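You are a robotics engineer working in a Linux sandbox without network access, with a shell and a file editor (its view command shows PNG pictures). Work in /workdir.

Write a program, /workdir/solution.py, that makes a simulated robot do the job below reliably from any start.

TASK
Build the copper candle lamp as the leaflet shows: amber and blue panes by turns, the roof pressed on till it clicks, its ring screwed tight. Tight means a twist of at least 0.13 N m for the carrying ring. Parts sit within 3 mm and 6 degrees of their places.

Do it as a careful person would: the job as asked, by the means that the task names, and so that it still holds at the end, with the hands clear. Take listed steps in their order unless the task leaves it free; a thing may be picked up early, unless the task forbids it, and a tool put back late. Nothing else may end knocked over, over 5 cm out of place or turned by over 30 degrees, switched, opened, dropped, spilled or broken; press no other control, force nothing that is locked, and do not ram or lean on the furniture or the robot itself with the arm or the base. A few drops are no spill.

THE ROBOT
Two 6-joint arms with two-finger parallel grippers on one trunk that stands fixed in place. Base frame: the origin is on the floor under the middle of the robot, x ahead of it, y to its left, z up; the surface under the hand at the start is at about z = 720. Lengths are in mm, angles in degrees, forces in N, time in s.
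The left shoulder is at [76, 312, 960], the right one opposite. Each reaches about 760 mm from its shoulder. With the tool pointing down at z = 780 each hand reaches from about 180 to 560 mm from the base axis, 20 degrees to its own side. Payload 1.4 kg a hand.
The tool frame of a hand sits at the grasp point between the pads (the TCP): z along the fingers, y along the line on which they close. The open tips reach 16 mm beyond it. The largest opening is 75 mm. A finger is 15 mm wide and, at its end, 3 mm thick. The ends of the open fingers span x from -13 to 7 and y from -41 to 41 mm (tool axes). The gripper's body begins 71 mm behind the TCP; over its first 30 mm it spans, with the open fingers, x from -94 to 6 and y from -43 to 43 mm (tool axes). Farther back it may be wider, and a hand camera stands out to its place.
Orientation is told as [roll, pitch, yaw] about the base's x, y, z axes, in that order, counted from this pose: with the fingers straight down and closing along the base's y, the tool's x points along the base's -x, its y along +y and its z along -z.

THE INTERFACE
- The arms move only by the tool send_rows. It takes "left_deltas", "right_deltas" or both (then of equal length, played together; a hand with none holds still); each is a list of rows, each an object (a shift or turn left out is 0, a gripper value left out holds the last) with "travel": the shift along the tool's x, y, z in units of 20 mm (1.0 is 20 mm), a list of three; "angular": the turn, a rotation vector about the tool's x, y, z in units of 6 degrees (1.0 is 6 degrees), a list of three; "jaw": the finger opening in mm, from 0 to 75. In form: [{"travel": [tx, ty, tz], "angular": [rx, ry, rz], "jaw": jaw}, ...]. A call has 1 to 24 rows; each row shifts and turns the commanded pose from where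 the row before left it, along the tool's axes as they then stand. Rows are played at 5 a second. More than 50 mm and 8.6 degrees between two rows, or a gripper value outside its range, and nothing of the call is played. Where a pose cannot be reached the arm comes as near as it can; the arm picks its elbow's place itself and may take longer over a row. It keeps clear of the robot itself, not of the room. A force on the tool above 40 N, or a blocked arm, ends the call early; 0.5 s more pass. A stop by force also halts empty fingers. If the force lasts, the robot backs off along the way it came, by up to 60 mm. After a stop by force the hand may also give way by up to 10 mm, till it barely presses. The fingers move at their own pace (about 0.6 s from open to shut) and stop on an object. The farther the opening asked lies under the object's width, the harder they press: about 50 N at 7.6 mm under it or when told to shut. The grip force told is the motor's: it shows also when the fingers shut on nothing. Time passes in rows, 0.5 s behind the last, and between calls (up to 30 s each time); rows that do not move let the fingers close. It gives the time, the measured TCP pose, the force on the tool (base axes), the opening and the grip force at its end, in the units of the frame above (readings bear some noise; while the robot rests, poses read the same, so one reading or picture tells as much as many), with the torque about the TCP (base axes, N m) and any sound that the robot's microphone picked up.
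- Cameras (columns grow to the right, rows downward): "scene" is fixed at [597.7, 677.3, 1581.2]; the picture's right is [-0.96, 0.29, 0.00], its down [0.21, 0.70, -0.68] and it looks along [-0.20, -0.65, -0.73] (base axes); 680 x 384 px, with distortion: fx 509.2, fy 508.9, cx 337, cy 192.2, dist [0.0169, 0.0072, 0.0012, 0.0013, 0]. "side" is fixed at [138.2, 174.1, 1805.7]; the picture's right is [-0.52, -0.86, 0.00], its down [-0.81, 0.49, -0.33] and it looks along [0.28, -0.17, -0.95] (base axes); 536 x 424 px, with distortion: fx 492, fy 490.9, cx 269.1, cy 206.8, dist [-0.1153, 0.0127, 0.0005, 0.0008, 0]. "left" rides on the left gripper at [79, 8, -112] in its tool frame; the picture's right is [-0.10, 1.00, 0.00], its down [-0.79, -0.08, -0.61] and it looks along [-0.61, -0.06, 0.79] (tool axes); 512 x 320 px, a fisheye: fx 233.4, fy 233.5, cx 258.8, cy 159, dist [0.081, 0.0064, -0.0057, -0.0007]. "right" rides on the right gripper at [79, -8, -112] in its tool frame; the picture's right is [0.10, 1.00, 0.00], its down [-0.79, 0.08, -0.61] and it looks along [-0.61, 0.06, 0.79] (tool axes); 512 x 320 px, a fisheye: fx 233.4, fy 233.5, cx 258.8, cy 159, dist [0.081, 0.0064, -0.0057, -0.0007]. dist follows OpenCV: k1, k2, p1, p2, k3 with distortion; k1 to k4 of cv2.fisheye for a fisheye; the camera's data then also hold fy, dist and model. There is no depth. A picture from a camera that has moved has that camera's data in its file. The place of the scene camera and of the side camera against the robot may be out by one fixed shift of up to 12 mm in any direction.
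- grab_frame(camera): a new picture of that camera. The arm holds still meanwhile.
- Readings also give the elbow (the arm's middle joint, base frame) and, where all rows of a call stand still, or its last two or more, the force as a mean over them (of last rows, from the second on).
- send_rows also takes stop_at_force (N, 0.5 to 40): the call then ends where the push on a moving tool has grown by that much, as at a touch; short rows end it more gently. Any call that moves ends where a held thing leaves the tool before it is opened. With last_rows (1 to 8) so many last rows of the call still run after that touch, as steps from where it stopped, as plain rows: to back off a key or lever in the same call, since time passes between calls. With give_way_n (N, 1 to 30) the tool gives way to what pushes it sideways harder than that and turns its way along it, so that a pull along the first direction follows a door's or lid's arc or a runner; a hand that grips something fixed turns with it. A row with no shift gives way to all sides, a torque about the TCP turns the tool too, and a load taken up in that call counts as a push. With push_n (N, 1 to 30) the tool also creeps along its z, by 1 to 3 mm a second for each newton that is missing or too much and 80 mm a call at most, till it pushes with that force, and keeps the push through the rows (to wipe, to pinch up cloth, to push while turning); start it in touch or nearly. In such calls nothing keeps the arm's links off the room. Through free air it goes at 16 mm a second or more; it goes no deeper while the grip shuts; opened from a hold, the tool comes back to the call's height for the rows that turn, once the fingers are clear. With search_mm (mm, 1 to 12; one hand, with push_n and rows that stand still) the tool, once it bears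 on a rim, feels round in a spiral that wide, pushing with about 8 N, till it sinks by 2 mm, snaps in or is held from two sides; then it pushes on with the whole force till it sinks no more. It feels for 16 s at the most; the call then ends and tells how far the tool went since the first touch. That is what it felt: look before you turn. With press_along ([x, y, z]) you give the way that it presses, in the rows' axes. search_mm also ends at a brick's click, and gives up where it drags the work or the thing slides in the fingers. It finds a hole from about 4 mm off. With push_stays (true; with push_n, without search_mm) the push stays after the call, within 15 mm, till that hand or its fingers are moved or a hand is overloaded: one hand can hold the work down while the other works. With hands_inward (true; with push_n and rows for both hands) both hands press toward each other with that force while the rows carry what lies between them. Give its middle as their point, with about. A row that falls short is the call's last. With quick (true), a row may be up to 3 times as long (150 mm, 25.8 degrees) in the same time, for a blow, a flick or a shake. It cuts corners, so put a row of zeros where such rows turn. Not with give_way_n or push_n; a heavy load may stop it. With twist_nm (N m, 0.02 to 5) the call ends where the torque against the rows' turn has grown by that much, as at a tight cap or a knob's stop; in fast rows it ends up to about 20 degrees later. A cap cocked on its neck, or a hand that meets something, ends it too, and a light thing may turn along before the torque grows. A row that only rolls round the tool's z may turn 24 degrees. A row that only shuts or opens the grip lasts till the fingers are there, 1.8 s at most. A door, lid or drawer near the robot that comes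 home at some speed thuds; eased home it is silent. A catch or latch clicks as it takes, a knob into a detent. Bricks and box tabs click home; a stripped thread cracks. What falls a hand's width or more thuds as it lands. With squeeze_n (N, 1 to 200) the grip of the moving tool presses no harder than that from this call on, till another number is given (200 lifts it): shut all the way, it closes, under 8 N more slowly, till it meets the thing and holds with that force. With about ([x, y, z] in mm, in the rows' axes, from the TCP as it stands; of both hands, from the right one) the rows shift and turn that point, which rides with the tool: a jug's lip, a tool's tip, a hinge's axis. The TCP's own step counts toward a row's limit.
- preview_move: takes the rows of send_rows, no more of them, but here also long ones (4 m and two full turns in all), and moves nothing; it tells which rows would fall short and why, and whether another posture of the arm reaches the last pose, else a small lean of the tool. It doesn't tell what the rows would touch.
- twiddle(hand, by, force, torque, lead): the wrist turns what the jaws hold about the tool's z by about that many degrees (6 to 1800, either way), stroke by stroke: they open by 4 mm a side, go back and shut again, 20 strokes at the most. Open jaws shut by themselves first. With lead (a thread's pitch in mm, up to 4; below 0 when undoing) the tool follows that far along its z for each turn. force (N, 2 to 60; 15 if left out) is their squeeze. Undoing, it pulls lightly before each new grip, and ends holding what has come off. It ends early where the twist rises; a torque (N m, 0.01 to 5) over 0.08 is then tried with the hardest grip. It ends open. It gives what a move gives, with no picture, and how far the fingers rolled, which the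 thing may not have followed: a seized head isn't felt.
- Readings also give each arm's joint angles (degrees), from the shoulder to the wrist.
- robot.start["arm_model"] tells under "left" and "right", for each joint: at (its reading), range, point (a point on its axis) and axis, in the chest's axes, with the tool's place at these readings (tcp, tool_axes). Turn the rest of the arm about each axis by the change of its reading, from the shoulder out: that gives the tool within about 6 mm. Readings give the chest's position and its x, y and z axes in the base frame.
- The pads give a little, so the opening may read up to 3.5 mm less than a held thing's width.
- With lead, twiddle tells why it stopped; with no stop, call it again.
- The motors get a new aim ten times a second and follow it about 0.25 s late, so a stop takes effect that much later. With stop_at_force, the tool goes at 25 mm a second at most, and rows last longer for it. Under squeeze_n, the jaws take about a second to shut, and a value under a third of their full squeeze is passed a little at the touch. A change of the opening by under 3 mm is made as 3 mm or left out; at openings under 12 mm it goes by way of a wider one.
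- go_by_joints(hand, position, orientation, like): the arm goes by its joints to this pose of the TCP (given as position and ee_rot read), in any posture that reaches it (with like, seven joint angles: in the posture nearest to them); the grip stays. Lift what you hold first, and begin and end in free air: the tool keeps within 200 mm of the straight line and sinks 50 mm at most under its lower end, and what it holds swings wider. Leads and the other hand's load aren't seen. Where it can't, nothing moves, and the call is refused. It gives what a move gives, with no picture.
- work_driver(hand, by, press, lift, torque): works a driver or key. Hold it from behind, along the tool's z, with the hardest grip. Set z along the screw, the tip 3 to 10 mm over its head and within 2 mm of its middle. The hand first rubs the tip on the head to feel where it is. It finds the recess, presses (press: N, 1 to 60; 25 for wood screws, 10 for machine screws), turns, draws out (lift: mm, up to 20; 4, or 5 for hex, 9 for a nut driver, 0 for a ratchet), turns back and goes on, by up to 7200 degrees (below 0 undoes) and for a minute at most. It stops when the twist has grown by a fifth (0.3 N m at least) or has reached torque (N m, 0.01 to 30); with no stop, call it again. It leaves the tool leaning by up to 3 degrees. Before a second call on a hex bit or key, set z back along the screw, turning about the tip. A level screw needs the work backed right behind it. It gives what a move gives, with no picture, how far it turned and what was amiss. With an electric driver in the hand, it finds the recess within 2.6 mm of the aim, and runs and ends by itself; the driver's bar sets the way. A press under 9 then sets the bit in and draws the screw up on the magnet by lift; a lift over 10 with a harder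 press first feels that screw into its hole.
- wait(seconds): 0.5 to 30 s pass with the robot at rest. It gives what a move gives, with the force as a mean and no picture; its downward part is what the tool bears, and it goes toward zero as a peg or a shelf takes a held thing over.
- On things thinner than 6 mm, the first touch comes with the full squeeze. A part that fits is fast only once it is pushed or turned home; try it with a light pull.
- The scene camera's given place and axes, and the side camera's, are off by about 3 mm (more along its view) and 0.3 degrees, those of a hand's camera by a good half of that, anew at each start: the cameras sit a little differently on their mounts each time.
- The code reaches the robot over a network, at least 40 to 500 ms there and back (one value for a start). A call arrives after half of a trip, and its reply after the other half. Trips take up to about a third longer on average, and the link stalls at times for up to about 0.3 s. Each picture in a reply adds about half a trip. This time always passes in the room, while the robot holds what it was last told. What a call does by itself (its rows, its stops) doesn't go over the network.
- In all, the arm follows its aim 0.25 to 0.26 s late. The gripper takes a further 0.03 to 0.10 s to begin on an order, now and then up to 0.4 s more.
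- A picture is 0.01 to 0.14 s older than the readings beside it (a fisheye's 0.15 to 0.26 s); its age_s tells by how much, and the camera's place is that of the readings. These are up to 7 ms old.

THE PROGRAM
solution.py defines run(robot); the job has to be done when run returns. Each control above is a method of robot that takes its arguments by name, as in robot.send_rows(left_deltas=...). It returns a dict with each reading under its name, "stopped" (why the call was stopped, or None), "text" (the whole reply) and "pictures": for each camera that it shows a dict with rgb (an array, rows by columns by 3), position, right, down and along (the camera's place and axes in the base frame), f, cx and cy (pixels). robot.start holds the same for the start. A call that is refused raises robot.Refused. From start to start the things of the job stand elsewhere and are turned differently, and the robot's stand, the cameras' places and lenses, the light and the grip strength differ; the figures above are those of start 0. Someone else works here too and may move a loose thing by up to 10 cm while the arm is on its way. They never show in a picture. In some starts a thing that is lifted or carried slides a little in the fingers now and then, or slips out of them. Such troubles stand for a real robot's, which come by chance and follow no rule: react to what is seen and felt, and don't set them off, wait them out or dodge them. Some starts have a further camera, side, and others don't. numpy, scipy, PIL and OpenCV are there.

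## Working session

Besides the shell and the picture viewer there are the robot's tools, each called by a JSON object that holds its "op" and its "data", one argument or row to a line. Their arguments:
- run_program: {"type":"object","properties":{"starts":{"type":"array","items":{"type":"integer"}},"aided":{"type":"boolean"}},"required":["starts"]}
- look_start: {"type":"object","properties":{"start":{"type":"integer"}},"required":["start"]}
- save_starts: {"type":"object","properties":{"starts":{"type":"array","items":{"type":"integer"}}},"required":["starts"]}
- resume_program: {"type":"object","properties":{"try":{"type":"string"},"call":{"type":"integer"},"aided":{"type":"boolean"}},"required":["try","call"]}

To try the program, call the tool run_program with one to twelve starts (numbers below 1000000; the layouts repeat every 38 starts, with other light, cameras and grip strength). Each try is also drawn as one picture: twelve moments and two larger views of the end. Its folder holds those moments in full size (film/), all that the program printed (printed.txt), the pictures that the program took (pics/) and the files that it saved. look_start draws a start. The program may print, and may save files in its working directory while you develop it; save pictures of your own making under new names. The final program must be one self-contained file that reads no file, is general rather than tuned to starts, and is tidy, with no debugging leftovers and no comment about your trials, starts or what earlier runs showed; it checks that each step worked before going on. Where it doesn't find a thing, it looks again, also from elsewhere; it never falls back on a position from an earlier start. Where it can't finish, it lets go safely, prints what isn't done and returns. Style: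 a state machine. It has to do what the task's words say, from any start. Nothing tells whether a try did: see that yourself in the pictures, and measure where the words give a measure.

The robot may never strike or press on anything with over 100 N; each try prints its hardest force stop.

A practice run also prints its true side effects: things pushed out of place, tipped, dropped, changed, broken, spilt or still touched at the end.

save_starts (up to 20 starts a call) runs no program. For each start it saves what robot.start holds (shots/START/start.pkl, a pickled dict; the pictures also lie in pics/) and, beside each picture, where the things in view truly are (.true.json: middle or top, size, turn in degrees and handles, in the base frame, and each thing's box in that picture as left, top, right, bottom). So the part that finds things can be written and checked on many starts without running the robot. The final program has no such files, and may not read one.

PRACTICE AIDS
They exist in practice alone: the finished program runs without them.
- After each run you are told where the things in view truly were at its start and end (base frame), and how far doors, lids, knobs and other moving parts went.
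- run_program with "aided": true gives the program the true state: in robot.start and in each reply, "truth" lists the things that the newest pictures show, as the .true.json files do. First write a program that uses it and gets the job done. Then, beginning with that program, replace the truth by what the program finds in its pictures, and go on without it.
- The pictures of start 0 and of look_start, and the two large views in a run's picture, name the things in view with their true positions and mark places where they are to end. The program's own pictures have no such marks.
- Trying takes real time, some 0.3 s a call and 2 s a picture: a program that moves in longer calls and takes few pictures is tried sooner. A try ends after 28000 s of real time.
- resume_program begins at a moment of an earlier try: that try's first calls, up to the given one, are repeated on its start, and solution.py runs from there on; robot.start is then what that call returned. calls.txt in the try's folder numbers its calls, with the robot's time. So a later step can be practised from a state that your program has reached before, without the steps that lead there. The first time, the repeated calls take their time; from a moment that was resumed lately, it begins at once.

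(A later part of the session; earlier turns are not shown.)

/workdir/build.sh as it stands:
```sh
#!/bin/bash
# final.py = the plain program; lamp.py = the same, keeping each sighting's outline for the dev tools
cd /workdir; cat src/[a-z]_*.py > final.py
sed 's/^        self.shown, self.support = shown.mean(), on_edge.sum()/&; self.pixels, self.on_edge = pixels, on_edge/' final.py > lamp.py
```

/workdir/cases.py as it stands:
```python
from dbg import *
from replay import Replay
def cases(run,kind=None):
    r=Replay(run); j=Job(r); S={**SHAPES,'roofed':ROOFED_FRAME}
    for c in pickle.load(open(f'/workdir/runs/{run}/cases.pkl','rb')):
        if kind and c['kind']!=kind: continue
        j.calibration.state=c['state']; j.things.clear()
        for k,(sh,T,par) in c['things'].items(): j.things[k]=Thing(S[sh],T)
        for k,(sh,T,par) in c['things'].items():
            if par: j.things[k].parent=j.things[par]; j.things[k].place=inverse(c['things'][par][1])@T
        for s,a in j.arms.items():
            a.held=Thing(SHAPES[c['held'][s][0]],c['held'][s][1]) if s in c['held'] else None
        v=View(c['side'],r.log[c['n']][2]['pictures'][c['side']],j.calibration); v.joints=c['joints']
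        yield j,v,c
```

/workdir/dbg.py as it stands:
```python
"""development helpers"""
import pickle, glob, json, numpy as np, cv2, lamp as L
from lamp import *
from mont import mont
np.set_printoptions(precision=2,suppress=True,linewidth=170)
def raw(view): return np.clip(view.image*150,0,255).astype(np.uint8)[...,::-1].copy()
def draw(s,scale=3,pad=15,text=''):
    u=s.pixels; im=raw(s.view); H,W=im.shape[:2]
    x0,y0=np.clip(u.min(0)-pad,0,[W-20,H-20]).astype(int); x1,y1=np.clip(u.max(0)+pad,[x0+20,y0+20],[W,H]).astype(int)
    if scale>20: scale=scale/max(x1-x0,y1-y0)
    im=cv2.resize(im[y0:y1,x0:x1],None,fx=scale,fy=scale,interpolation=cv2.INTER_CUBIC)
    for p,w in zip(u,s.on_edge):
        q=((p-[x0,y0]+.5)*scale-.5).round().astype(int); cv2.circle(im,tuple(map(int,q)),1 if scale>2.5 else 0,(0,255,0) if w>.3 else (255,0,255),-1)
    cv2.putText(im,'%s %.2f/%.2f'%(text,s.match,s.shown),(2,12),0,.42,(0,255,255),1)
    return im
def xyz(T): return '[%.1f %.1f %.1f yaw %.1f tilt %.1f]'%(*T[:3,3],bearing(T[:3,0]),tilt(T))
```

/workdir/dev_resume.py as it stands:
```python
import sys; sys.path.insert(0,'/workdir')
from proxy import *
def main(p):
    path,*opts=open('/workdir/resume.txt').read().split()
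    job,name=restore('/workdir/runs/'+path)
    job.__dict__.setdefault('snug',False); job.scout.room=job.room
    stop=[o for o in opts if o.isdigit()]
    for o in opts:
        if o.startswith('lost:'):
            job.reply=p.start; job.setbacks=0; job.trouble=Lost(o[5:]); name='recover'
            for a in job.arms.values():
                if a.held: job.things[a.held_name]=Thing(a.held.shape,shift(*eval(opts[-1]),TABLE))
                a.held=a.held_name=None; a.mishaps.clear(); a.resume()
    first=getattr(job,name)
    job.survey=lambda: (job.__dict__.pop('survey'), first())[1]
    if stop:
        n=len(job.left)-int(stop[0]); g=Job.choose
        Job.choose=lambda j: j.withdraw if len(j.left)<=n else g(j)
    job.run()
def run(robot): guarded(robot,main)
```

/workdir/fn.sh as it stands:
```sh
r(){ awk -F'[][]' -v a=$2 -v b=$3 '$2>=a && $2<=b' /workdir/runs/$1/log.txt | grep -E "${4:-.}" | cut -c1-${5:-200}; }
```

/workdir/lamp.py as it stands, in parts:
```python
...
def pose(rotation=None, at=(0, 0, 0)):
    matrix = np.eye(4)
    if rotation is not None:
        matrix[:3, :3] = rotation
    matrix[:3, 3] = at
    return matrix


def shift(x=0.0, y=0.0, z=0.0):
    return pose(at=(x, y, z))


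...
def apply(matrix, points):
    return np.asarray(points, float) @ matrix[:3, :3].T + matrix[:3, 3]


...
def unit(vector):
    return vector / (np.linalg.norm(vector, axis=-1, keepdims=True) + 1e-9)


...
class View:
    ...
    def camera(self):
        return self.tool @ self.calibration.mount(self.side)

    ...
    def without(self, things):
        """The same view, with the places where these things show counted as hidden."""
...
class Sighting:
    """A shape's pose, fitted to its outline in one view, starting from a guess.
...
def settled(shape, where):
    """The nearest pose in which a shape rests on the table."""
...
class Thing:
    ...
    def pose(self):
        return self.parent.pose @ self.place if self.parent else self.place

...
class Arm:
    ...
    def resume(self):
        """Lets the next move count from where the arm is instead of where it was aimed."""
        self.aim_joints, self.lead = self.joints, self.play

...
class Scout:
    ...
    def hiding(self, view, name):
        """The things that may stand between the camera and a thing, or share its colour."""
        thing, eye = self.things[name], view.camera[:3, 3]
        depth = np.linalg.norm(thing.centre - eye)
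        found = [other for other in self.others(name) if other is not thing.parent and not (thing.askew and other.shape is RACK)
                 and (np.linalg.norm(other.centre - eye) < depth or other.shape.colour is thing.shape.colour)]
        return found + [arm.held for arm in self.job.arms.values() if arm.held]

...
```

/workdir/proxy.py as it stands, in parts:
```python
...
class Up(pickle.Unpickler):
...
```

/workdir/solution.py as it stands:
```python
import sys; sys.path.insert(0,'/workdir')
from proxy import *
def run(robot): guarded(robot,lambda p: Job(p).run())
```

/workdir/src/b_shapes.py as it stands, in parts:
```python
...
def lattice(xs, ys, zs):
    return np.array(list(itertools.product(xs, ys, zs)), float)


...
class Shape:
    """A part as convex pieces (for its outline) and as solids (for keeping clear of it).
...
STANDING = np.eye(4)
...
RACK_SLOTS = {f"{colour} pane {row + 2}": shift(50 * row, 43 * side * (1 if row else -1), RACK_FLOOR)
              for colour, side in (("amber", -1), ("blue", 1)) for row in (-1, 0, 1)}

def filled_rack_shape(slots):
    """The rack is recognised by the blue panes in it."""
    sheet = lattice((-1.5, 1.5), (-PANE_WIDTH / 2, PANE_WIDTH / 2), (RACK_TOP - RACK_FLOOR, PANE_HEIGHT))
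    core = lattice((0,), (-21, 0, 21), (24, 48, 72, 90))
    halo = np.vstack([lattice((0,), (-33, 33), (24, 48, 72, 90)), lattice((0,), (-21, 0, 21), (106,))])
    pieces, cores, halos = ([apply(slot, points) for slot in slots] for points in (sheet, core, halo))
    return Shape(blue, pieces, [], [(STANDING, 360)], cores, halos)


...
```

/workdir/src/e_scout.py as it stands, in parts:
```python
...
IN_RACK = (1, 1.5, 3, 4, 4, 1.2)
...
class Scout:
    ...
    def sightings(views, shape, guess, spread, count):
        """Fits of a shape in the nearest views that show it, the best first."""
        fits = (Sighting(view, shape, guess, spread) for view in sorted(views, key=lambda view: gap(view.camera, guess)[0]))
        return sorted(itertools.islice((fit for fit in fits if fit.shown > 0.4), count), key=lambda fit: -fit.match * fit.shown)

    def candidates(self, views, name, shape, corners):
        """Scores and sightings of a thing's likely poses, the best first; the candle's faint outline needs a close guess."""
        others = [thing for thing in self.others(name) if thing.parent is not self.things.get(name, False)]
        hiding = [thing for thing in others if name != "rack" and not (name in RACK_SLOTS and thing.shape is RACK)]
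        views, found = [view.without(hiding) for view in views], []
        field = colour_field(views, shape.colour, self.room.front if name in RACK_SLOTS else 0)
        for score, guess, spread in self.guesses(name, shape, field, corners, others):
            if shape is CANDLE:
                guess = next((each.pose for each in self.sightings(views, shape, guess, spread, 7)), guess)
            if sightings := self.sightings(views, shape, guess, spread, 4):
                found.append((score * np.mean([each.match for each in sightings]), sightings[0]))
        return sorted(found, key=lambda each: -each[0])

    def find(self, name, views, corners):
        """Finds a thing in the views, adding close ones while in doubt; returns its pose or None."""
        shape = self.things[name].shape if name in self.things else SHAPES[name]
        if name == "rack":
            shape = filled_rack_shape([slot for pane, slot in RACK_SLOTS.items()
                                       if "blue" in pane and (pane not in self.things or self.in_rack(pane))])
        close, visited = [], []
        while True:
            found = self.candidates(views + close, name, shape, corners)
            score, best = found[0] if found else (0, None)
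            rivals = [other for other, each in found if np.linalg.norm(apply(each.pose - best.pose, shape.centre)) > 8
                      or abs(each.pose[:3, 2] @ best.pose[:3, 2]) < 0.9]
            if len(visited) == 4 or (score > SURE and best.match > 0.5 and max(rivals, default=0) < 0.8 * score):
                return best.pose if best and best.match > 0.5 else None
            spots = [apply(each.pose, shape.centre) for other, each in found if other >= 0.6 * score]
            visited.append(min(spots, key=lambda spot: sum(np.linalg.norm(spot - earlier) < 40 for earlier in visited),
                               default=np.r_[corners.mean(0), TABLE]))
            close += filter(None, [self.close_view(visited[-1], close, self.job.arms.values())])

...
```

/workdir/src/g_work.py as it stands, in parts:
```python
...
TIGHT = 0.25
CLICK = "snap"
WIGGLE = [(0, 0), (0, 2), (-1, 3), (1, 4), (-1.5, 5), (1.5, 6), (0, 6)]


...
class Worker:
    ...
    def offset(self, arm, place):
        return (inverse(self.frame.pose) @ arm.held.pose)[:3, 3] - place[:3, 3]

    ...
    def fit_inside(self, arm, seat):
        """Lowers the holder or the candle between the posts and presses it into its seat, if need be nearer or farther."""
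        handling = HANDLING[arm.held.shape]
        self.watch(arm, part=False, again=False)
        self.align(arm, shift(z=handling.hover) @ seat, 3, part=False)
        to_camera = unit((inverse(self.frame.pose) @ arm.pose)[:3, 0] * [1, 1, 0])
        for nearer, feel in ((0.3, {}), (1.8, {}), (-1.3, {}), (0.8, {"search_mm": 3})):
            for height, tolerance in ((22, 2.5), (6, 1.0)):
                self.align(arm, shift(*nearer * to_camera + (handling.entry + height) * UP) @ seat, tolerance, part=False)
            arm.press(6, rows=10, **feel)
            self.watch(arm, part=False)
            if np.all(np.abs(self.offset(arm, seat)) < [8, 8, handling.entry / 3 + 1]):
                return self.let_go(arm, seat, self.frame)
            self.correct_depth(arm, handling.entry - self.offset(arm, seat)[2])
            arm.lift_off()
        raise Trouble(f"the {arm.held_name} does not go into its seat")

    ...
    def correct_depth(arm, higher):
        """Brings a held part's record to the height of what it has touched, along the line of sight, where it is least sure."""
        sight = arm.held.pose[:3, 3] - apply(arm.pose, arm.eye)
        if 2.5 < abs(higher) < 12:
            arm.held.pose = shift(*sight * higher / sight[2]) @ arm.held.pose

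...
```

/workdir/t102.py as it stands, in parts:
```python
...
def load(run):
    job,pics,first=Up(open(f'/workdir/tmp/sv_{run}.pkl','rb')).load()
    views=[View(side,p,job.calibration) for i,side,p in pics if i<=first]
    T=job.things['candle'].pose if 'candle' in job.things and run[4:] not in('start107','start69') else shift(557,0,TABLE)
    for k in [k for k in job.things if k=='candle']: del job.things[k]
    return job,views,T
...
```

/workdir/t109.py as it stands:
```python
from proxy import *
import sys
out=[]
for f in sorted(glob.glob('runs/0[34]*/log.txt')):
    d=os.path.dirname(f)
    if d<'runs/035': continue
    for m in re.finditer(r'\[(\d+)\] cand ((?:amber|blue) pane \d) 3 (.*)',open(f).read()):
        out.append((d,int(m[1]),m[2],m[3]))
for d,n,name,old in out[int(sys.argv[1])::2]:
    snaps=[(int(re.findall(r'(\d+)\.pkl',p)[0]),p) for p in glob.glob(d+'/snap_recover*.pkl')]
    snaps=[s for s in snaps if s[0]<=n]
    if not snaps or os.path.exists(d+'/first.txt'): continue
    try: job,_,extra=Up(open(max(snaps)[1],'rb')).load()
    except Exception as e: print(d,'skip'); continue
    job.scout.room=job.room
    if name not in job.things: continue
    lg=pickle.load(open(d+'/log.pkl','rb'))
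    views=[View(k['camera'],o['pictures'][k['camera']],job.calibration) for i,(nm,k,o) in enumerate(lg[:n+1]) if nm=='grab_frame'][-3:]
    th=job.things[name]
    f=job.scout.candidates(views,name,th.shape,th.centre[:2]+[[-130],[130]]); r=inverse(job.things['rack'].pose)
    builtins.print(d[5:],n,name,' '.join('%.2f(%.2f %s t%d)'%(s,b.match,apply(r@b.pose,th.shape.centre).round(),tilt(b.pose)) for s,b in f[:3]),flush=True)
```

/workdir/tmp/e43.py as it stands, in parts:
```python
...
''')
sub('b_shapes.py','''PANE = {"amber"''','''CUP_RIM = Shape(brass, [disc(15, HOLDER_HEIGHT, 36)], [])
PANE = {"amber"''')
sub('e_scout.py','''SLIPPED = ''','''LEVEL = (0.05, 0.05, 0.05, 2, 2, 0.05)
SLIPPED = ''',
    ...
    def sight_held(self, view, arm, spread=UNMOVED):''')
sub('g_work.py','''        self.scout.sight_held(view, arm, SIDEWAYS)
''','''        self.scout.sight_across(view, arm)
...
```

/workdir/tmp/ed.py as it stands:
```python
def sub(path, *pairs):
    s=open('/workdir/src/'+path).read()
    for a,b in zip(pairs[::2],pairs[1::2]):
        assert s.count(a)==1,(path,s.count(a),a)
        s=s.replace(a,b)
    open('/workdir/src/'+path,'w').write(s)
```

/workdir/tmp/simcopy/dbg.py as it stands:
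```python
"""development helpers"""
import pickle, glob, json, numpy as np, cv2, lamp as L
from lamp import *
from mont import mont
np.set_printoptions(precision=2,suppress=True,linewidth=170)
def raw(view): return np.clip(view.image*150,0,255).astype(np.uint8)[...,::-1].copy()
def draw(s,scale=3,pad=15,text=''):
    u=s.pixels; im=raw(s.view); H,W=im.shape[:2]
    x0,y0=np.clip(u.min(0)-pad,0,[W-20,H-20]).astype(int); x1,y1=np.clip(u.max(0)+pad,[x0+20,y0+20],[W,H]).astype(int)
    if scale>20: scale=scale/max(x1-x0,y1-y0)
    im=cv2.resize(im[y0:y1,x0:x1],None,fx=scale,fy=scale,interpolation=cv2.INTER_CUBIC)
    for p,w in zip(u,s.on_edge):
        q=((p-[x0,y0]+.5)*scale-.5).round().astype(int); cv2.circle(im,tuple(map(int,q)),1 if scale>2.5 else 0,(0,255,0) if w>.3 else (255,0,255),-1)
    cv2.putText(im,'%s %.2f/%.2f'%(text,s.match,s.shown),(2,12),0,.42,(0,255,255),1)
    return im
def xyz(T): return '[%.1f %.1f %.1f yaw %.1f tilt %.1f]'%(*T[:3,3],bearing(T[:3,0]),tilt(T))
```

```bash
cd /workdir; cd tmp; python3 - <<'E'
from ed import sub
sub('b_shapes.py','''def filled_rack_shape(slots):
    """The rack is recognised by the blue panes in it."""
    sheet = lattice(''','''def racked_shape(colour, slots=(STANDING,)):
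    """What shows of panes over the rack's top; the rack itself is recognised by the blue panes in it."""
    sheet = lattice(''','return Shape(blue, pieces, [], [(STANDING, 360)], cores, halos)','return Shape(colour, pieces, [], [(STANDING, 360)], cores, halos)')
sub('e_scout.py','''            shape = filled_rack_shape([slot for pane, slot in RACK_SLOTS.items()
                                       if "blue" in pane''','''            shape = racked_shape(blue, [slot for pane, slot in RACK_SLOTS.items()
                                        if "blue" in pane''',
'''            if sightings := self.sightings(views, shape, guess, spread, 4):''','''            if sightings := self.sightings(views, racked_shape(shape.colour) if spread is IN_RACK else shape, guess, spread, 4):''')
E
cd ..; ./build.sh; sed -i "s/if d<'runs\/035'/if d<'runs\/038'/" t109.py; (python3 -W ignore t109.py 0 > tmp/a0.txt & python3 -W ignore t109.py 1 > tmp/a1.txt; wait); grep -hv "\] cand" tmp/a0.txt tmp/a1.txt | sort; . ./fn.sh; r 040_start93 320 420 'STATE|Setback|cand |see amber|see held' 170 | head -20;  r 040_start73 285 330 'STATE|Setback|cand |see blue|see held' 170 | head -20
```

```text
038_start64 221 amber pane 1 0.29(0.29 [-4. 43. 57.] t1) 0.26(0.29 [-0. 43. 73.] t0) 0.22(0.78 [-121.  -45.   18.] t78)
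038_start64 241 amber pane 1 0.73(0.93 [-101.  -46.   18.] t108) 0.19(0.17 [-3. 43. 57.] t0) 0.18(0.25 [-53. -48.  57.] t0)
038_start64 254 amber pane 1 0.80(0.90 [-99. -43.  14.] t107) 0.23(0.58 [-93. -43.   2.] t89) 0.16(0.37 [-116.  -45.    2.] t89)
038_start64 267 amber pane 1 0.77(0.90 [-99. -43.  15.] t107) 0.22(0.59 [-93. -43.   2.] t89) 0.14(0.39 [-117.  -45.    2.] t89)
038_start64 280 amber pane 1 0.77(0.92 [-99. -43.  14.] t72) 0.19(0.56 [-93. -44.   2.] t89) 0.15(0.37 [-115.  -45.    2.] t89)
038_start64 293 amber pane 1 0.80(0.90 [-98. -44.  15.] t72) 0.23(0.56 [-93. -43.   3.] t90) 0.16(0.38 [-115.  -46.    2.] t89)
040_start69 255 amber pane 2 0.87(0.86 [-0. 42. 57.] t2) 0.62(0.84 [-0. 37. 71.] t1) 0.35(0.78 [ 2. 44. 73.] t6)
040_start73 300 blue pane 2 0.65(0.81 [ -4. -48.  57.] t1) 0.61(0.89 [ -3. -47.  61.] t172) 0.58(0.79 [ -5. -50.  69.] t5)
040_start93 333 amber pane 3 0.83(0.80 [ 46. -57.  58.] t0) 0.68(0.87 [ 48. -48.  72.] t0) 0.51(0.82 [ 48. -50.  77.] t177)
044_start82 270 blue pane 3 0.91(0.88 [50. 42. 57.] t1) 0.68(0.81 [51. 41. 71.] t2) 0.25(0.66 [49. 40. 59.] t7)
046_start105 218 amber pane 1 0.82(0.91 [-96. -47.  29.] t93) 0.39(0.47 [-49. -47.  57.] t1) 0.25(0.29 [-49. -43.  73.] t0)
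046_start106 228 amber pane 2 0.76(0.84 [-6. 41. 75.] t0) 0.63(0.75 [-0. 48. 57.] t1) 0.39(0.78 [-4. 41. 89.] t176)
046_start106 248 amber pane 1 0.56(0.73 [-54. -46.  57.] t1) 0.54(0.77 [-56. -43.  72.] t3) 0.44(0.81 [-56. -44.  71.] t5)
[320]   see amber pane 3 0.65/0.85 [463.5 319.1 728.4 yaw -166.3 tilt 0.7] 
[322] Setback: the amber pane 3 has slipped out of the fingers
[322] STATE recover ['amber pane 1'] amber pane 3 left 0.39 meet=False spot=None t=485
[333] cand amber pane 3 3 [(0.51, 0.81, 463, 313, 0), (0.25, 0.45, 400, 220, 98), (0.07, 0.35, 332, 191, 90)]
[333] STATE choose ['amber pane 1'] amber pane 3 left 0.39 meet=False spot=None t=504
[333] STATE pick ['amber pane 1'] amber pane 1 left 0.35 meet=False spot=None t=504
[336]   see amber pane 1 0.88/0.48 [558.7 342.3 728.3 yaw -167.1 tilt 0.8] 
[338]   see amber pane 1 0.88/0.45 [559.7 342.3 728.1 yaw -166.5 tilt 0.8] 
[340]   see amber pane 1 0.87/0.42 [559.6 341.5 727.9 yaw -167.5 tilt 1.0] 
[343]   see held amber pane 1 0.96/0.85 ('grip', array([17.2,  0.5, 41.4]), 'tilt 1.1') 
[343] STATE put_in ['amber pane 1'] amber pane 1 left 0.35 meet=False spot=None t=518
[345]   see held amber pane 1 0.80/0.85 ('grip', array([17.2,  0.5, 41.4]), 'tilt 0.5') 
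[347]   see held amber pane 1 0.87/0.85 ('grip', array([17.2,  0.6, 41.4]), 'tilt 0.5') 
[349]   see held amber pane 1 0.81/0.85 ('grip', array([17.2,  0.5, 41.4]), 'tilt 0.1') 
[351]   see held amber pane 1 0.86/0.85 ('grip', array([17.2,  0.5, 41.4]), 'tilt 0.2') 
[353]   see held amber pane 1 0.76/0.84 ('grip', array([17.2,  0.5, 41.4]), 'tilt 0.4') 
[355]   see held amber pane 1 0.81/0.85 ('grip', array([17.2,  0.5, 41.4]), 'tilt 0.2') 
[357]   see held amber pane 1 0.83/0.85 ('grip', array([17.2,  0.5, 41.4]), 'tilt 0.3') 
[359]   see held amber pane 1 0.82/0.85 ('grip', array([18.4,  0.3, 40.5]), 'tilt 1.1') 
[361]   see held amber pane 1 0.79/0.85 ('grip', array([18.4,  0.3, 40.5]), 'tilt 1.6') 
[286]   see blue pane 2 0.68/1.00 [471.3 201.7 727.4 yaw -169.9 tilt 1.0] 
[288]   see blue pane 2 0.69/1.00 [471.9 201.7 727.0 yaw -169.9 tilt 0.9] 
[290] Setback: the blue pane 2 has slipped out of the fingers
[290] STATE recover ['blue pane 2'] blue pane 2 left 0.43 meet=False spot=None t=400
[300] cand blue pane 2 3 [(0.6, 0.88, 472, 199, 7), (0.56, 0.72, 471, 203, 2), (0.25, 0.64, 521, 207, 2)]
[300] STATE choose ['blue pane 2'] blue pane 2 left 0.43 meet=False spot=None t=414
[300] STATE pick ['blue pane 2'] blue pane 2 left 0.42 meet=False spot=None t=414
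[303]   see blue pane 2 0.53/1.00 [478.4 205.9 728.8 yaw -165.7 tilt 3.2] 
[305]   see blue pane 2 0.64/1.00 [478.4 203.9 729.8 yaw -167.3 tilt 5.3] 
[307]   see blue pane 2 0.61/1.00 [477.9 203.5 730.2 yaw -167.0 tilt 5.7] 
[310]   see held blue pane 2 0.96/0.87 ('grip', array([22.7,  0.6, 40.1]), 'tilt 6.1') 
[310] STATE put_in ['blue pane 2'] blue pane 2 left 0.42 meet=False spot=None t=427
[313]   see held blue pane 2 0.72/0.74 ('grip', array([23.2, -0.7, 40. ]), 'tilt 1.2') 
[315]   see held blue pane 2 0.74/0.74 ('grip', array([23.3, -0.7, 40. ]), 'tilt 0.9') 
[317]   see held blue pane 2 0.76/0.76 ('grip', array([23.2, -0.7, 40. ]), 'tilt 0.1') 
[319]   see held blue pane 2 0.74/0.75 ('grip', array([23.2, -0.7, 40. ]), 'tilt 0.3') 
[321]   see held blue pane 2 0.58/0.73 ('grip', array([23.3, -0.7, 40. ]), 'tilt 0.4') 
[326] STATE choose ['roof'] blue pane 2 left 0.42 meet=False spot=None t=448
[326] STATE pick ['roof'] roof right 1.00 meet=False spot=None t=448
```

```bash
cd /workdir; cp dev_resume.py solution.py; echo "046_start106/snap_recover217.pkl 3" > resume.txt; sed -n '215,220p' runs/046_start106/calls.txt | cut -c1-120; awk 'length>132' lamp.py
```

```text
215 340.4 s grab_frame
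216 342.5 s send_rows
217 345.0 s send_rows
218 346.7 s wait
219 347.9 s send_rows
220 349.7 s send_rows
```

{"op": "resume_program", "data": {
  "try": "046_start106",
  "call": 218
}}

```text
start 106: the program ran to its end; ended at 649 s after 160 calls; force stops 0; side effects: none; picture: runs/047_start106/film.png
truly, at the start (base frame, mm): copper frame middle [548.0, 29.0, 780.0], turned -113.0 degrees; candle holder middle [389.0, -70.0, 743.0], turned 152.0 degrees; short candle middle [353.0, 49.0, 750.0], turned -158.0 degrees; amber pane middle [415.0, 278.0, 777.0], turned -85.0 degrees; blue pane middle [422.0, 192.0, 777.0], turned -85.0 degrees; amber pane middle [472.0, 197.0, 777.0], turned -85.0 degrees; blue pane middle [464.0, 283.0, 777.0], turned -85.0 degrees; amber pane middle [514.0, 287.0, 777.0], turned -85.0 degrees; blue pane middle [522.0, 202.0, 777.0], turned -85.0 degrees; copper roof middle [544.0, -181.0, 765.0], turned -91.0 degrees; carrying ring middle [422.0, -157.0, 728.0], turned 113.0 degrees; button peg middle [440.0, 540.0, 748.0], turned 180.0 degrees; button peg middle [490.0, 540.0, 748.0], turned 180.0 degrees; cedar rail middle [545.0, 540.0, 801.0], turned -90.0 degrees; rail rack middle [525.0, 540.0, 733.0], turned -90.0 degrees; pane rack middle [468.0, 240.0, 732.0], turned -85.0 degrees
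truly, at the end (base frame, mm): copper frame middle [386.0, 55.0, 780.0], turned -125.0 degrees; candle holder middle [386.0, 55.0, 756.0], turned 161.0 degrees; short candle middle [387.0, 55.0, 791.0], turned 126.0 degrees; amber pane middle [342.0, 86.0, 789.0], turned -125.0 degrees; blue pane middle [422.0, 192.0, 777.0], turned -85.0 degrees; amber pane middle [436.0, 77.0, 789.0], turned 115.0 degrees; blue pane middle [464.0, 283.0, 777.0], turned -85.0 degrees; amber pane middle [382.0, 1.0, 789.0], turned 175.0 degrees; blue pane middle [525.0, 202.0, 777.0], turned -85.0 degrees; copper roof middle [544.0, -181.0, 765.0], turned -91.0 degrees; carrying ring middle [422.0, -157.0, 728.0], turned 113.0 degrees; button peg middle [440.0, 540.0, 748.0], turned 180.0 degrees; pane rack middle [468.0, 240.0, 732.0], turned -85.0 degrees; button peg middle [490.0, 540.0, 748.0], turned 180.0 degrees; cedar rail middle [545.0, 540.0, 801.0], turned -90.0 degrees; rail rack middle [525.0, 540.0, 733.0], turned -90.0 degrees
```

```bash
cd /workdir; . ./fn.sh; r 047_start106 215 400 'STATE|Setback|cand |see amber' 170 | head -50
```

```text
[217] STATE recover ['amber pane 1'] amber pane 2 left 0.39 meet=False spot=None t=345
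[228] cand amber pane 2 3 [(0.73, 0.82, 491, 183, 0), (0.68, 0.71, 488, 177, 1), (0.44, 0.83, 491, 183, 1)]
[230] cand amber pane 2 4 [(0.75, 0.87, 491, 183, 0), (0.63, 0.55, 491, 183, 0), (0.42, 0.76, 492, 188, 174)]
[233] cand amber pane 2 5 [(0.75, 0.87, 491, 183, 0), (0.66, 0.73, 488, 177, 1), (0.47, 0.87, 492, 185, 178)]
[235] cand amber pane 2 6 [(0.75, 0.87, 491, 183, 0), (0.66, 0.73, 488, 177, 1), (0.34, 0.79, 487, 176, 177)]
[237] cand amber pane 2 7 [(0.75, 0.87, 491, 183, 0), (0.66, 0.73, 488, 177, 1), (0.49, 0.87, 492, 185, 178)]
[237] STATE choose ['amber pane 1'] amber pane 2 left 0.39 meet=False spot=None t=391
[237] STATE pick ['amber pane 1'] amber pane 2 left 0.39 meet=False spot=None t=391
[240]   see amber pane 2 0.93/0.73 [491.6 181.5 744.7 yaw -176.5 tilt 0.4] 
[242]   see amber pane 2 0.92/0.62 [489.8 182.2 745.2 yaw -176.7 tilt 0.4] 
[244]   see amber pane 2 0.92/0.59 [489.7 182.8 744.3 yaw -176.7 tilt 0.6] 
[246]   see amber pane 2 0.86/0.57 [489.8 182.3 744.7 yaw -176.5 tilt 0.9] 
[248]   see amber pane 2 0.91/0.58 [490.3 183.0 744.2 yaw -176.4 tilt 0.7] 
[250] Setback: the amber pane 2 has slipped out of the fingers
[250] STATE recover ['amber pane 1'] amber pane 2 left 0.39 meet=False spot=None t=412
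[261] cand amber pane 2 3 [(0.67, 0.84, 484, 182, 34), (0.21, 0.32, 488, 183, 0), (0.19, 0.3, 488, 182, 0)]
[261] STATE choose ['amber pane 1'] amber pane 2 left 0.39 meet=False spot=None t=435
[261] STATE pick ['amber pane 1'] amber pane 3 left 0.00 meet=False spot=None t=435
[264]   see amber pane 3 0.57/0.81 [431.8 268.5 729.3 yaw -177.4 tilt 1.7] 
[266]   see amber pane 3 0.62/0.83 [431.9 267.8 728.8 yaw -176.6 tilt 1.8] 
[268]   see amber pane 3 0.63/0.84 [432.7 268.5 728.5 yaw -176.4 tilt 1.6] 
[271] STATE put_in ['amber pane 1'] amber pane 3 left 0.00 meet=False spot=None t=479
[286] STATE choose ['amber pane 1'] amber pane 3 left 0.00 meet=False spot=None t=501
[286] STATE pick ['amber pane 1'] amber pane 2 left 0.00 meet=True spot=None t=501
[289]   see amber pane 2 0.91/0.97 [484.0 181.2 748.1 yaw -174.4 tilt 35.1] 
[291]   see amber pane 2 0.67/0.23 [483.4 179.6 744.1 yaw -174.8 tilt 35.5] 
[293]   see amber pane 2 0.00/0.00 [483.4 179.6 744.1 yaw -174.8 tilt 35.5] 
[295]   see amber pane 2 0.00/0.00 [483.4 179.6 744.1 yaw -174.8 tilt 35.5] 
[297]   see amber pane 2 0.00/0.00 [483.4 179.6 744.1 yaw -174.8 tilt 35.5] 
[299]   see amber pane 2 0.00/0.00 [483.4 179.6 744.1 yaw -174.8 tilt 35.5] 
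[303] STATE hand_over ['amber pane 1'] amber pane 2 left 0.00 meet=True spot=None t=526
[316] STATE put_in ['amber pane 1'] amber pane 2 left 0.00 meet=True spot=None t=554
[340] STATE choose ['amber pane 1'] amber pane 2 left 0.00 meet=True spot=None t=589
[340] STATE pick ['amber pane 1'] amber pane 1 left 0.39 meet=False spot=None t=589
[344]   see amber pane 1 0.90/0.48 [531.3 275.2 728.4 yaw -176.9 tilt 1.3] 
[346]   see amber pane 1 0.89/0.45 [530.8 274.8 728.6 yaw -176.7 tilt 1.3] 
[348]   see amber pane 1 0.85/0.45 [530.4 274.4 728.6 yaw -176.7 tilt 1.5] 
[350]   see amber pane 1 0.88/0.46 [529.9 273.9 728.5 yaw -177.3 tilt 1.8] 
[352]   see amber pane 1 0.84/0.42 [530.7 274.4 728.4 yaw -176.8 tilt 1.8] 
[354]   see amber pane 1 0.85/0.43 [530.5 275.0 728.3 yaw -176.5 tilt 1.6] 
[357] STATE put_in ['amber pane 1'] amber pane 1 left 0.39 meet=False spot=None t=613
[373] STATE withdraw ['blue pane 1'] amber pane 1 left 0.39 meet=False spot=None t=640
[377] STATE report ['blue pane 1'] amber pane 1 left 0.39 meet=False spot=None t=649
```

```bash
cd /workdir; cat tmp/presses.py; python3 tmp/presses.py 044; python3 tmp/presses.py 046
```

```text
import re,glob,sys
for f in sorted(glob.glob('/workdir/runs/0%s_*/log.txt'%sys.argv[1])):
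    cur=None; out={}; L=open(f).read().split('\n')
    for i,l in enumerate(L):
        m=re.search(r"STATE (\w+) \['(\w+)",l)
        if m: cur=m[2] if m[1]=='put_in' else None
        if cur in('holder','candle') and '  press ' in l:
            b=[x for x in L[:i] if '  rel ' in x][-1]; a=[x for x in L[i:] if '  rel ' in x][0]
            g=lambda x: re.search(r'rel \[(\S+) (\S+) (\S+) yaw \S+ tilt (\S+)\]',x).groups()
            out.setdefault(cur,[]).append('(%s)>(%s)'%(' '.join(g(b)[:3]),' '.join(g(a))))
    print(f.split('/')[3][-2:],' | '.join(k[0]+' '+' '.join(v[:3])+(' +%d'%(len(v)-3) if len(v)>3 else '') for k,v in out.items()))
```

```bash
cd /workdir; (python3 tmp/presses.py 44; python3 tmp/presses.py 46) | sed 's/h .*| //' | cut -c1-170
```

```text
76 c (-0.6 1.1 67.0)>(-1.1 1.0 51.8 0.1) (-1.8 1.3 66.2)>(-3.2 1.3 52.0 0.2) (1.6 -0.9 66.9)>(1.2 -1.4 50.9 0.2) +6
77 c (0.8 0.2 63.4)>(1.1 -0.7 53.3 0.7) (-0.1 2.7 67.7)>(0.4 1.8 53.5 0.2) (0.3 -0.4 67.1)>(0.5 -0.5 53.3 0.2) +2
78 c (-0.2 0.4 64.6)>(0.3 -0.3 41.7 0.1)
79 c (-0.6 -0.3 65.0)>(-0.5 -0.4 42.2 0.3)
80 c (-0.8 -0.6 66.7)>(-0.4 -0.2 42.3 0.1)
81 c (1.6 0.8 67.5)>(0.0 0.8 42.1 0.4)
82 c (0.4 -0.5 65.5)>(-0.7 -0.1 42.5 0.1)
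83 c (-0.1 -0.2 64.8)>(0.3 -0.4 42.8 0.7)
84 c (0.3 0.7 63.8)>(-0.2 -0.1 43.3 0.5)
85 c (-0.3 0.7 66.7)>(1.0 0.2 42.0 0.4)
86 c (-0.8 0.4 63.3)>(0.7 0.4 41.9 0.1)
87 c (0.1 -0.6 65.5)>(0.9 -0.7 42.5 0.2)
02 c (-0.6 0.4 67.9)>(1.1 0.2 56.9 0.3) (-0.7 -1.0 67.1)>(-0.3 -0.6 57.0 0.3) (1.0 -0.2 67.6)>(1.5 -0.0 57.0 0.1) +2
03 c (-0.9 -0.5 64.5)>(-1.3 -0.2 42.7 0.0)
04 c (-0.4 0.7 64.9)>(-0.5 1.2 42.9 0.3)
05 c (0.1 0.5 64.0)>(-0.1 -0.1 42.6 0.1)
06 c (0.3 0.7 64.9)>(7.0 -4.0 63.2 1.8) (-1.7 0.6 66.2)>(-1.8 0.4 58.0 0.4) (1.9 -0.8 63.7)>(1.0 -0.8 58.1 0.4) +2
07 
08 c (0.3 -0.8 65.8)>(0.1 -1.0 58.5 0.1) (-2.1 -1.0 68.1)>(-1.9 -1.6 58.6 0.2) (1.7 1.2 65.8)>(1.7 0.6 41.7 0.6)
09 c (-0.7 0.2 63.5)>(0.2 -0.9 42.6 0.1)
10 c (-0.3 -0.2 65.9)>(0.4 -0.7 42.3 0.2)
11 c (-1.4 1.5 63.6)>(-1.8 2.2 60.0 0.1) (-0.7 0.6 66.2)>(-0.6 1.2 59.9 0.3) (0.6 -0.8 65.3)>(-0.1 -0.1 41.9 0.2)
88 c (0.3 -0.9 66.5)>(-0.5 0.0 43.9 0.4)
89 c (-0.0 0.9 68.2)>(0.0 0.6 42.5 0.4)
```

```bash
cd /workdir; cat > t110.py <<'E'
from cases import *
import sys,os
runs=sorted(os.path.basename(os.path.dirname(p)) for p in glob.glob('/workdir/runs/04[46]_*/cases.pkl'))
for run in runs[int(sys.argv[1])::2]:
    last=None; frz=None
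    for j,v,c in cases(run):
        if c['name']=='candle' and c['kind']=='sight':
            th=j.things['candle']; s=Sighting(v.without(j.scout.hiding(v,'candle')),CANDLE,settled(CANDLE,th.pose),ON_TABLE,(9,6,4,3,2,2))
            last=(last or [])+[s]
        if c['name']=='candle' and c['kind']=='held' and last:
            _,T,tool=c['held'][c['arm']]
            s=Sighting(v,CANDLE,T,JUST_GRIPPED,(4,3,2,2),tool@shift(*PAD))
            ray=unit(apply(T,CANDLE.centre)-v.camera[:3,3]); tc=-unit(ray*[1,1,0]); d=(s.pose-T)[:3,3]
            print(run[4:],c['n'],c['arm'][0],'ray %.0f'%np.degrees(np.arccos(-ray[2])),'pre z',np.array([x.pose[2,3]-720 for x in last]).round(1),'near',np.array([(x.pose-last[-1].pose)[:3,3]@tc for x in last[:-1]]).round(1),'| held m %.2f nearer %.1f dz %.1f'%(s.match,d@tc,d[2]),flush=True)
            last=None
E
(python3 -W ignore t110.py 0 > tmp/a0.txt & python3 -W ignore t110.py 1 > tmp/a1.txt; wait); sort tmp/a0.txt tmp/a1.txt
```

```text
start102 140 r ray 57 pre z [ 1.6 -0.2  0.3] near [-1.1 -1.1] | held m 0.89 nearer -1.1 dz -0.1
start102 79 r ray 55 pre z [0.1 2.9 0.3 0.4] near [-1.   1.5  0.1] | held m 0.89 nearer -2.5 dz 1.5
start103 120 l ray 49 pre z [ 0.6 -0.7 -0.2] near [ 0.  -0.5] | held m 0.57 nearer -2.1 dz -0.0
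start104 85 l ray 49 pre z [ 0.6 -0.2 -0.4 -0. ] near [ 1.   0.3 -0. ] | held m 0.51 nearer 0.5 dz -0.2
start105 96 l ray 57 pre z [ 0.9 -0.1 -1.1 -0.9] near [0.8 1.1 0.2] | held m 0.85 nearer 0.4 dz 0.8
start106 177 r ray 56 pre z [3.  3.2 0.7 2.3] near [ 0.2  0.9 -1.7] | held m 0.44 nearer 0.1 dz 0.0
start106 95 l ray 57 pre z [3.3 2.8 2.6 2.8] near [-0.8 -0.4 -0.2] | held m 0.82 nearer 0.1 dz 1.8
start108 82 r ray 49 pre z [ 2.  -0.8  0.4  0.5] near [ 1.8 -0.7  0.4] | held m 0.55 nearer -0.7 dz 0.5
start109 86 l ray 57 pre z [ 0.9 -0.4 -0.5 -0.5 -0.6] near [ 0.9  0.1  0.  -0. ] | held m 0.72 nearer -0.8 dz 0.6
start110 130 l ray 50 pre z [0.1 0.2 1.8 0.2 1.7] near [-0.7  0.2  1.5 -0.6] | held m 0.75 nearer -0.6 dz 0.1
start111 109 l ray 57 pre z [ 0.1  1.1 -0.5 -0.4 -0.7 -0.8] near [4.4 2.1 0.4 1.4 0.2] | held m 0.76 nearer -0.2 dz 0.5
start76 149 r ray 50 pre z [ 0.9 -0.   0. ] near [-0.1 -0.5] | held m 0.63 nearer -0.8 dz 0.3
start76 217 l ray 57 pre z [0.6 1.8 2.6] near [-1.9 -0.4] | held m 0.84 nearer -0.0 dz 0.1
start76 83 r ray 49 pre z [1.2 2.  2.2] near [-1.6  0.2] | held m 0.54 nearer -0.5 dz -0.1
start77 153 l ray 50 pre z [ 0.8 -0.4 -0.8] near [-0.1  0.1] | held m 0.59 nearer -0.1 dz 0.3
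start77 87 l ray 50 pre z [0.2 0.1 0.1] near [-0.3  0.1] | held m 0.61 nearer -0.5 dz -0.1
start78 118 l ray 50 pre z [ 0.1  0.4  0.4 -0.1] near [-0.7 -0.5 -0. ] | held m 0.76 nearer -0.6 dz -0.2
start79 118 r ray 49 pre z [0.7 0.6 0. ] near [0.1 1.3] | held m 0.57 nearer 0.3 dz 0.2
start79 94 r ray 49 pre z [-0.1  0.2  1.3  0.3  0.5] near [-5.  -5.6 -2.3 -0.8] | held m 0.25 nearer -0.3 dz 0.2
start80 94 r ray 48 pre z [1.  1.7 0.6 0.6] near [-0.1  0.4 -0.2] | held m 0.64 nearer -0.2 dz 0.4
start81 81 r ray 48 pre z [2.2 1.1 2.6] near [-0.4 -1. ] | held m 0.83 nearer 0.3 dz 0.8
start82 81 l ray 49 pre z [0.3 0.3 0.4 0.6] near [-0.7  0.  -0. ] | held m 0.89 nearer 0.0 dz -1.5
start83 160 l ray 64 pre z [2.5 1.7 0.9 1.6] near [ 1.5  0.1 -0.1] | held m 0.79 nearer -0.3 dz -0.3
start84 111 l ray 57 pre z [2.6 2.3 0.  2.2] near [-0.9 -0.3 -1.5] | held m 0.77 nearer -0.7 dz -0.1
start85 81 l ray 49 pre z [0.6 1.5 0.4] near [-1.4  1.5] | held m 0.69 nearer -0.7 dz 0.1
start86 83 r ray 49 pre z [0.5 2.  2. ] near [-2.5 -0.2] | held m 0.53 nearer -2.2 dz 0.7
start87 76 r ray 56 pre z [2.3 0.4 1.2] near [-0.4 -0.7] | held m 0.75 nearer 0.8 dz 0.3
start88 81 l ray 3 pre z [-0.  -0.1 -1.2] near [1.1 0.6] | held m 0.82 nearer -0.9 dz 0.5
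start88 97 l ray 50 pre z [ 1.4  0.2 -0.6] near [2.5 1.2] | held m 0.68 nearer 0.4 dz 0.5
start89 88 l ray 50 pre z [0.9 0.5 0.8] near [-0.2 -0.5] | held m 0.58 nearer -0.6 dz -0.1
```

```bash
cd /workdir; (python3 tmp/presses.py 44; python3 tmp/presses.py 46) | sed 's/ | c.*//' | cut -c1-170
```

```text
76 h (-0.2 -0.4 25.4)>(0.2 -0.4 13.2 0.1)
77 h (0.5 0.6 26.6)>(1.6 -0.3 12.7 0.8)
78 h (0.7 -0.1 27.6)>(0.4 -0.8 12.6 0.6)
79 h (0.3 1.1 23.6)>(0.1 -1.3 13.1 0.1)
80 h (-0.3 0.4 25.7)>(-0.2 -0.5 12.9 0.5)
81 h (0.7 0.2 27.5)>(0.5 0.1 12.9 0.1)
82 h (0.2 -0.0 25.5)>(0.9 -0.0 12.9 0.2)
83 h (-0.1 -0.3 26.9)>(0.6 -0.4 13.2 0.2)
84 h (-0.3 0.0 26.4)>(-0.5 -0.5 12.6 0.5)
85 h (0.6 -0.5 27.7)>(1.0 -0.0 13.1 0.2)
86 h (-0.7 -0.6 27.1)>(0.0 -0.1 12.9 0.2)
87 h (0.5 0.1 28.7)>(1.0 0.4 13.2 0.1)
02 h (-0.3 1.0 27.6)>(0.8 -0.5 13.0 0.4)
03 h (2.6 -0.6 30.2)>(2.9 -1.9 9.7 0.8)
04 h (-0.8 0.4 27.7)>(0.4 -0.2 13.4 0.5)
05 h (-0.1 0.6 29.5)>(0.4 -0.5 12.7 0.5)
06 h (-0.4 0.2 26.1)>(-0.0 -0.5 12.9 0.4)
07 
08 h (-1.0 -0.4 27.0)>(0.6 0.1 12.9 0.4)
09 h (0.4 -0.5 28.1)>(0.7 -0.4 13.6 0.2)
10 h (-0.2 0.4 25.8)>(0.7 0.2 12.7 0.3)
11 h (0.3 0.6 26.1)>(0.6 -0.5 12.4 0.7)
88 h (-0.6 0.6 28.1)>(-0.3 0.0 13.0 0.2)
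89 h (-0.3 0.4 27.5)>(1.0 1.3 12.7 0.7)
```

```bash
cd /workdir; cd tmp; python3 - <<'E'
from ed import sub
sub('g_work.py','''((0.3, {}), (1.8, {}), (-1.3, {}), (0.8, {"search_mm": 3})):''','''((-0.2, {}), (-0.7, {}), (-2, {}), (1.5, {}), (-0.5, {"search_mm": 3})):''',
'self.correct_depth(arm, handling.entry - self.offset(arm, seat)[2])','self.correct_depth(arm, handling.entry + HEIGHT_BIAS - self.offset(arm, seat)[2])',
'if 2.5 < abs(higher) < 12:','if 1.8 < abs(higher) < 12:',
'CLICK = "snap"\n','CLICK = "snap"\nHEIGHT_BIAS = 1.5\n')
E
cd ..; ./build.sh; for s in 102 106 108 111; do ls runs/046_start$s/snap_put_in* | sort -V | head -3 | xargs -n1 basename | tr '\n' ' '; echo; done; echo "046_start102/snap_put_in79.pkl 1" > resume.txt
```

```text
snap_put_in55.pkl snap_put_in79.pkl snap_put_in140.pkl 
snap_put_in71.pkl snap_put_in95.pkl snap_put_in177.pkl 
snap_put_in57.pkl snap_put_in82.pkl snap_put_in139.pkl 
snap_put_in63.pkl snap_put_in109.pkl snap_put_in177.pkl 
```

```bash
cd /workdir; python3 - <<'E'
s=open('dev_resume.py').read()
s=s.replace("    path,*opts=open('/workdir/resume.txt').read().split()\n","    lines=[l.split() for l in open('/workdir/resume.txt') if l.strip()]\n    path,*opts=min(lines,key=lambda l: np.abs(np.subtract(Up(open('/workdir/runs/'+l[0],'rb')).load()[0].reply['left_position']+[0],p.start['left_position']+[0])).sum()+np.abs(np.subtract(Up(open('/workdir/runs/'+l[0],'rb')).load()[0].reply['right_position'],p.start['right_position'])).sum())\n")
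open('dev_resume.py','w').write(s)
E
cp dev_resume.py solution.py; printf "046_start102/snap_put_in79.pkl 1\n046_start106/snap_put_in95.pkl 1\n046_start108/snap_put_in82.pkl 1\n046_start111/snap_put_in109.pkl 1\n" > resume.txt
```

```text
(no output)
```

{"op": "resume_program", "data": {
  "try": "046_start102",
  "call": 79
}}

```text
start 102: the program ran to its end; ended at 208 s after 43 calls; force stops 0; side effects: none; picture: runs/048_start102/film.png
truly, at the start (base frame, mm): copper frame middle [506.0, 14.0, 780.0], turned -84.0 degrees; candle holder middle [321.0, -2.0, 743.0], turned -9.0 degrees; short candle middle [320.0, 118.0, 750.0], turned -141.0 degrees; amber pane middle [462.0, 277.0, 777.0], turned -109.0 degrees; blue pane middle [433.0, 196.0, 777.0], turned -109.0 degrees; amber pane middle [481.0, 179.0, 777.0], turned -109.0 degrees; blue pane middle [509.0, 260.0, 777.0], turned -109.0 degrees; amber pane middle [556.0, 244.0, 777.0], turned -109.0 degrees; blue pane middle [528.0, 163.0, 777.0], turned -109.0 degrees; copper roof middle [477.0, -313.0, 765.0], turned 157.0 degrees; carrying ring middle [484.0, -126.0, 728.0], turned 177.0 degrees; pane rack middle [495.0, 220.0, 732.0], turned -109.0 degrees; button peg middle [390.0, 490.0, 748.0], turned 180.0 degrees; button peg middle [440.0, 490.0, 748.0], turned 180.0 degrees; cedar rail middle [495.0, 490.0, 801.0], turned -90.0 degrees; rail rack middle [475.0, 490.0, 733.0], turned -90.0 degrees
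truly, at the end (base frame, mm): copper frame middle [506.0, 14.0, 780.0], turned -84.0 degrees; candle holder middle [506.0, 14.0, 756.0], turned -66.0 degrees; short candle middle [507.0, 14.0, 791.0], turned -147.0 degrees; amber pane middle [462.0, 277.0, 777.0], turned -109.0 degrees; blue pane middle [433.0, 196.0, 777.0], turned -109.0 degrees; amber pane middle [481.0, 179.0, 777.0], turned -109.0 degrees; blue pane middle [509.0, 260.0, 777.0], turned -109.0 degrees; amber pane middle [556.0, 244.0, 777.0], turned -109.0 degrees; blue pane middle [528.0, 163.0, 777.0], turned -109.0 degrees; copper roof middle [477.0, -313.0, 765.0], turned 157.0 degrees; carrying ring middle [484.0, -126.0, 728.0], turned 177.0 degrees; button peg middle [390.0, 490.0, 748.0], turned 180.0 degrees; button peg middle [440.0, 490.0, 748.0], turned 180.0 degrees; cedar rail middle [495.0, 490.0, 801.0], turned -90.0 degrees; rail rack middle [475.0, 490.0, 733.0], turned -90.0 degrees; cedar rail middle [555.0, 490.0, 801.0], turned -90.0 degrees
```

{"op": "resume_program", "data": {
  "try": "046_start106",
  "call": 95
}}

```text
start 106: the program ran to its end; ended at 202 s after 35 calls; force stops 0; side effects: none; picture: runs/049_start106/film.png
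truly, at the start (base frame, mm): copper frame middle [548.0, 29.0, 780.0], turned -113.0 degrees; candle holder middle [389.0, -70.0, 743.0], turned 152.0 degrees; short candle middle [353.0, 49.0, 750.0], turned -158.0 degrees; amber pane middle [415.0, 278.0, 777.0], turned -85.0 degrees; blue pane middle [422.0, 192.0, 777.0], turned -85.0 degrees; amber pane middle [472.0, 197.0, 777.0], turned -85.0 degrees; blue pane middle [464.0, 283.0, 777.0], turned -85.0 degrees; amber pane middle [514.0, 287.0, 777.0], turned -85.0 degrees; blue pane middle [522.0, 202.0, 777.0], turned -85.0 degrees; copper roof middle [544.0, -181.0, 765.0], turned -91.0 degrees; carrying ring middle [422.0, -157.0, 728.0], turned 113.0 degrees; button peg middle [440.0, 540.0, 748.0], turned 180.0 degrees; button peg middle [490.0, 540.0, 748.0], turned 180.0 degrees; cedar rail middle [545.0, 540.0, 801.0], turned -90.0 degrees; rail rack middle [525.0, 540.0, 733.0], turned -90.0 degrees; pane rack middle [468.0, 240.0, 732.0], turned -85.0 degrees
truly, at the end (base frame, mm): copper frame middle [464.0, 57.0, 780.0], turned -118.0 degrees; candle holder middle [464.0, 57.0, 756.0], turned 165.0 degrees; short candle middle [464.0, 57.0, 791.0], turned 153.0 degrees; amber pane middle [415.0, 278.0, 777.0], turned -85.0 degrees; blue pane middle [422.0, 192.0, 777.0], turned -85.0 degrees; amber pane middle [472.0, 197.0, 777.0], turned -85.0 degrees; blue pane middle [464.0, 283.0, 777.0], turned -85.0 degrees; amber pane middle [514.0, 287.0, 777.0], turned -85.0 degrees; blue pane middle [522.0, 202.0, 777.0], turned -85.0 degrees; copper roof middle [544.0, -181.0, 765.0], turned -91.0 degrees; carrying ring middle [422.0, -157.0, 728.0], turned 113.0 degrees; button peg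 middle [440.0, 540.0, 748.0], turned 180.0 degrees; pane rack middle [468.0, 240.0, 732.0], turned -85.0 degrees; button peg middle [490.0, 540.0, 748.0], turned 180.0 degrees; cedar rail middle [545.0, 540.0, 801.0], turned -90.0 degrees; rail rack middle [525.0, 540.0, 733.0], turned -90.0 degrees
```

{"op": "resume_program", "data": {
  "try": "046_start108",
  "call": 82
}}

```text
start 108: the program ran to its end; ended at 165 s after 27 calls; force stops 0; side effects: none; picture: runs/050_start108/film.png
truly, at the start (base frame, mm): copper frame middle [452.0, -39.0, 780.0], turned -89.0 degrees; candle holder middle [349.0, -200.0, 743.0], turned -2.0 degrees; short candle middle [385.0, 88.0, 750.0], turned -62.0 degrees; amber pane middle [433.0, 265.0, 777.0], turned -95.0 degrees; blue pane middle [424.0, 179.0, 777.0], turned -95.0 degrees; amber pane middle [474.0, 174.0, 777.0], turned -95.0 degrees; blue pane middle [482.0, 260.0, 777.0], turned -95.0 degrees; amber pane middle [532.0, 255.0, 777.0], turned -95.0 degrees; blue pane middle [524.0, 169.0, 777.0], turned -95.0 degrees; copper roof middle [504.0, -226.0, 765.0], turned -82.0 degrees; carrying ring middle [309.0, -23.0, 728.0], turned 87.0 degrees; pane rack middle [478.0, 217.0, 732.0], turned -95.0 degrees; button peg middle [390.0, 490.0, 748.0], turned 180.0 degrees; cedar rail middle [495.0, 490.0, 801.0], turned -90.0 degrees; button peg middle [440.0, 490.0, 748.0], turned 180.0 degrees; rail rack middle [475.0, 490.0, 733.0], turned -90.0 degrees
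truly, at the end (base frame, mm): copper frame middle [452.0, -39.0, 780.0], turned -89.0 degrees; candle holder middle [452.0, -40.0, 756.0], turned 95.0 degrees; short candle middle [452.0, -40.0, 791.0], turned -61.0 degrees; amber pane middle [433.0, 265.0, 777.0], turned -95.0 degrees; blue pane middle [424.0, 179.0, 777.0], turned -95.0 degrees; amber pane middle [474.0, 174.0, 777.0], turned -95.0 degrees; blue pane middle [482.0, 260.0, 777.0], turned -95.0 degrees; amber pane middle [532.0, 255.0, 777.0], turned -95.0 degrees; blue pane middle [524.0, 169.0, 777.0], turned -95.0 degrees; copper roof middle [504.0, -226.0, 765.0], turned -82.0 degrees; carrying ring middle [309.0, -23.0, 728.0], turned 87.0 degrees; button peg middle [390.0, 490.0, 748.0], turned 180.0 degrees; cedar rail middle [495.0, 490.0, 801.0], turned -90.0 degrees; button peg middle [440.0, 490.0, 748.0], turned 180.0 degrees; cedar rail middle [555.0, 490.0, 801.0], turned -90.0 degrees; rail rack middle [475.0, 490.0, 733.0], turned -90.0 degrees
```

```bash
cd /workdir; for n in 48 49 50; do python3 tmp/presses.py $n | cut -c1-220; grep -h Setback runs/0${n}_*/log.txt; done
```

```text
02 c (0.8 -0.4 69.2)>(1.3 -0.4 56.5 0.2) (1.1 -0.3 65.3)>(8.5 1.0 61.0 1.5) (2.4 0.9 68.9)>(7.8 2.2 61.1 1.0) +1
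06 c (0.4 -0.8 64.9)>(5.4 -5.9 63.0 1.8) (0.2 -0.7 64.6)>(0.1 -0.1 42.6 0.5)
08 c (0.4 -0.1 65.3)>(0.4 -0.3 59.0 0.2) (1.3 -0.3 67.0)>(1.7 0.8 41.0 0.2)
```

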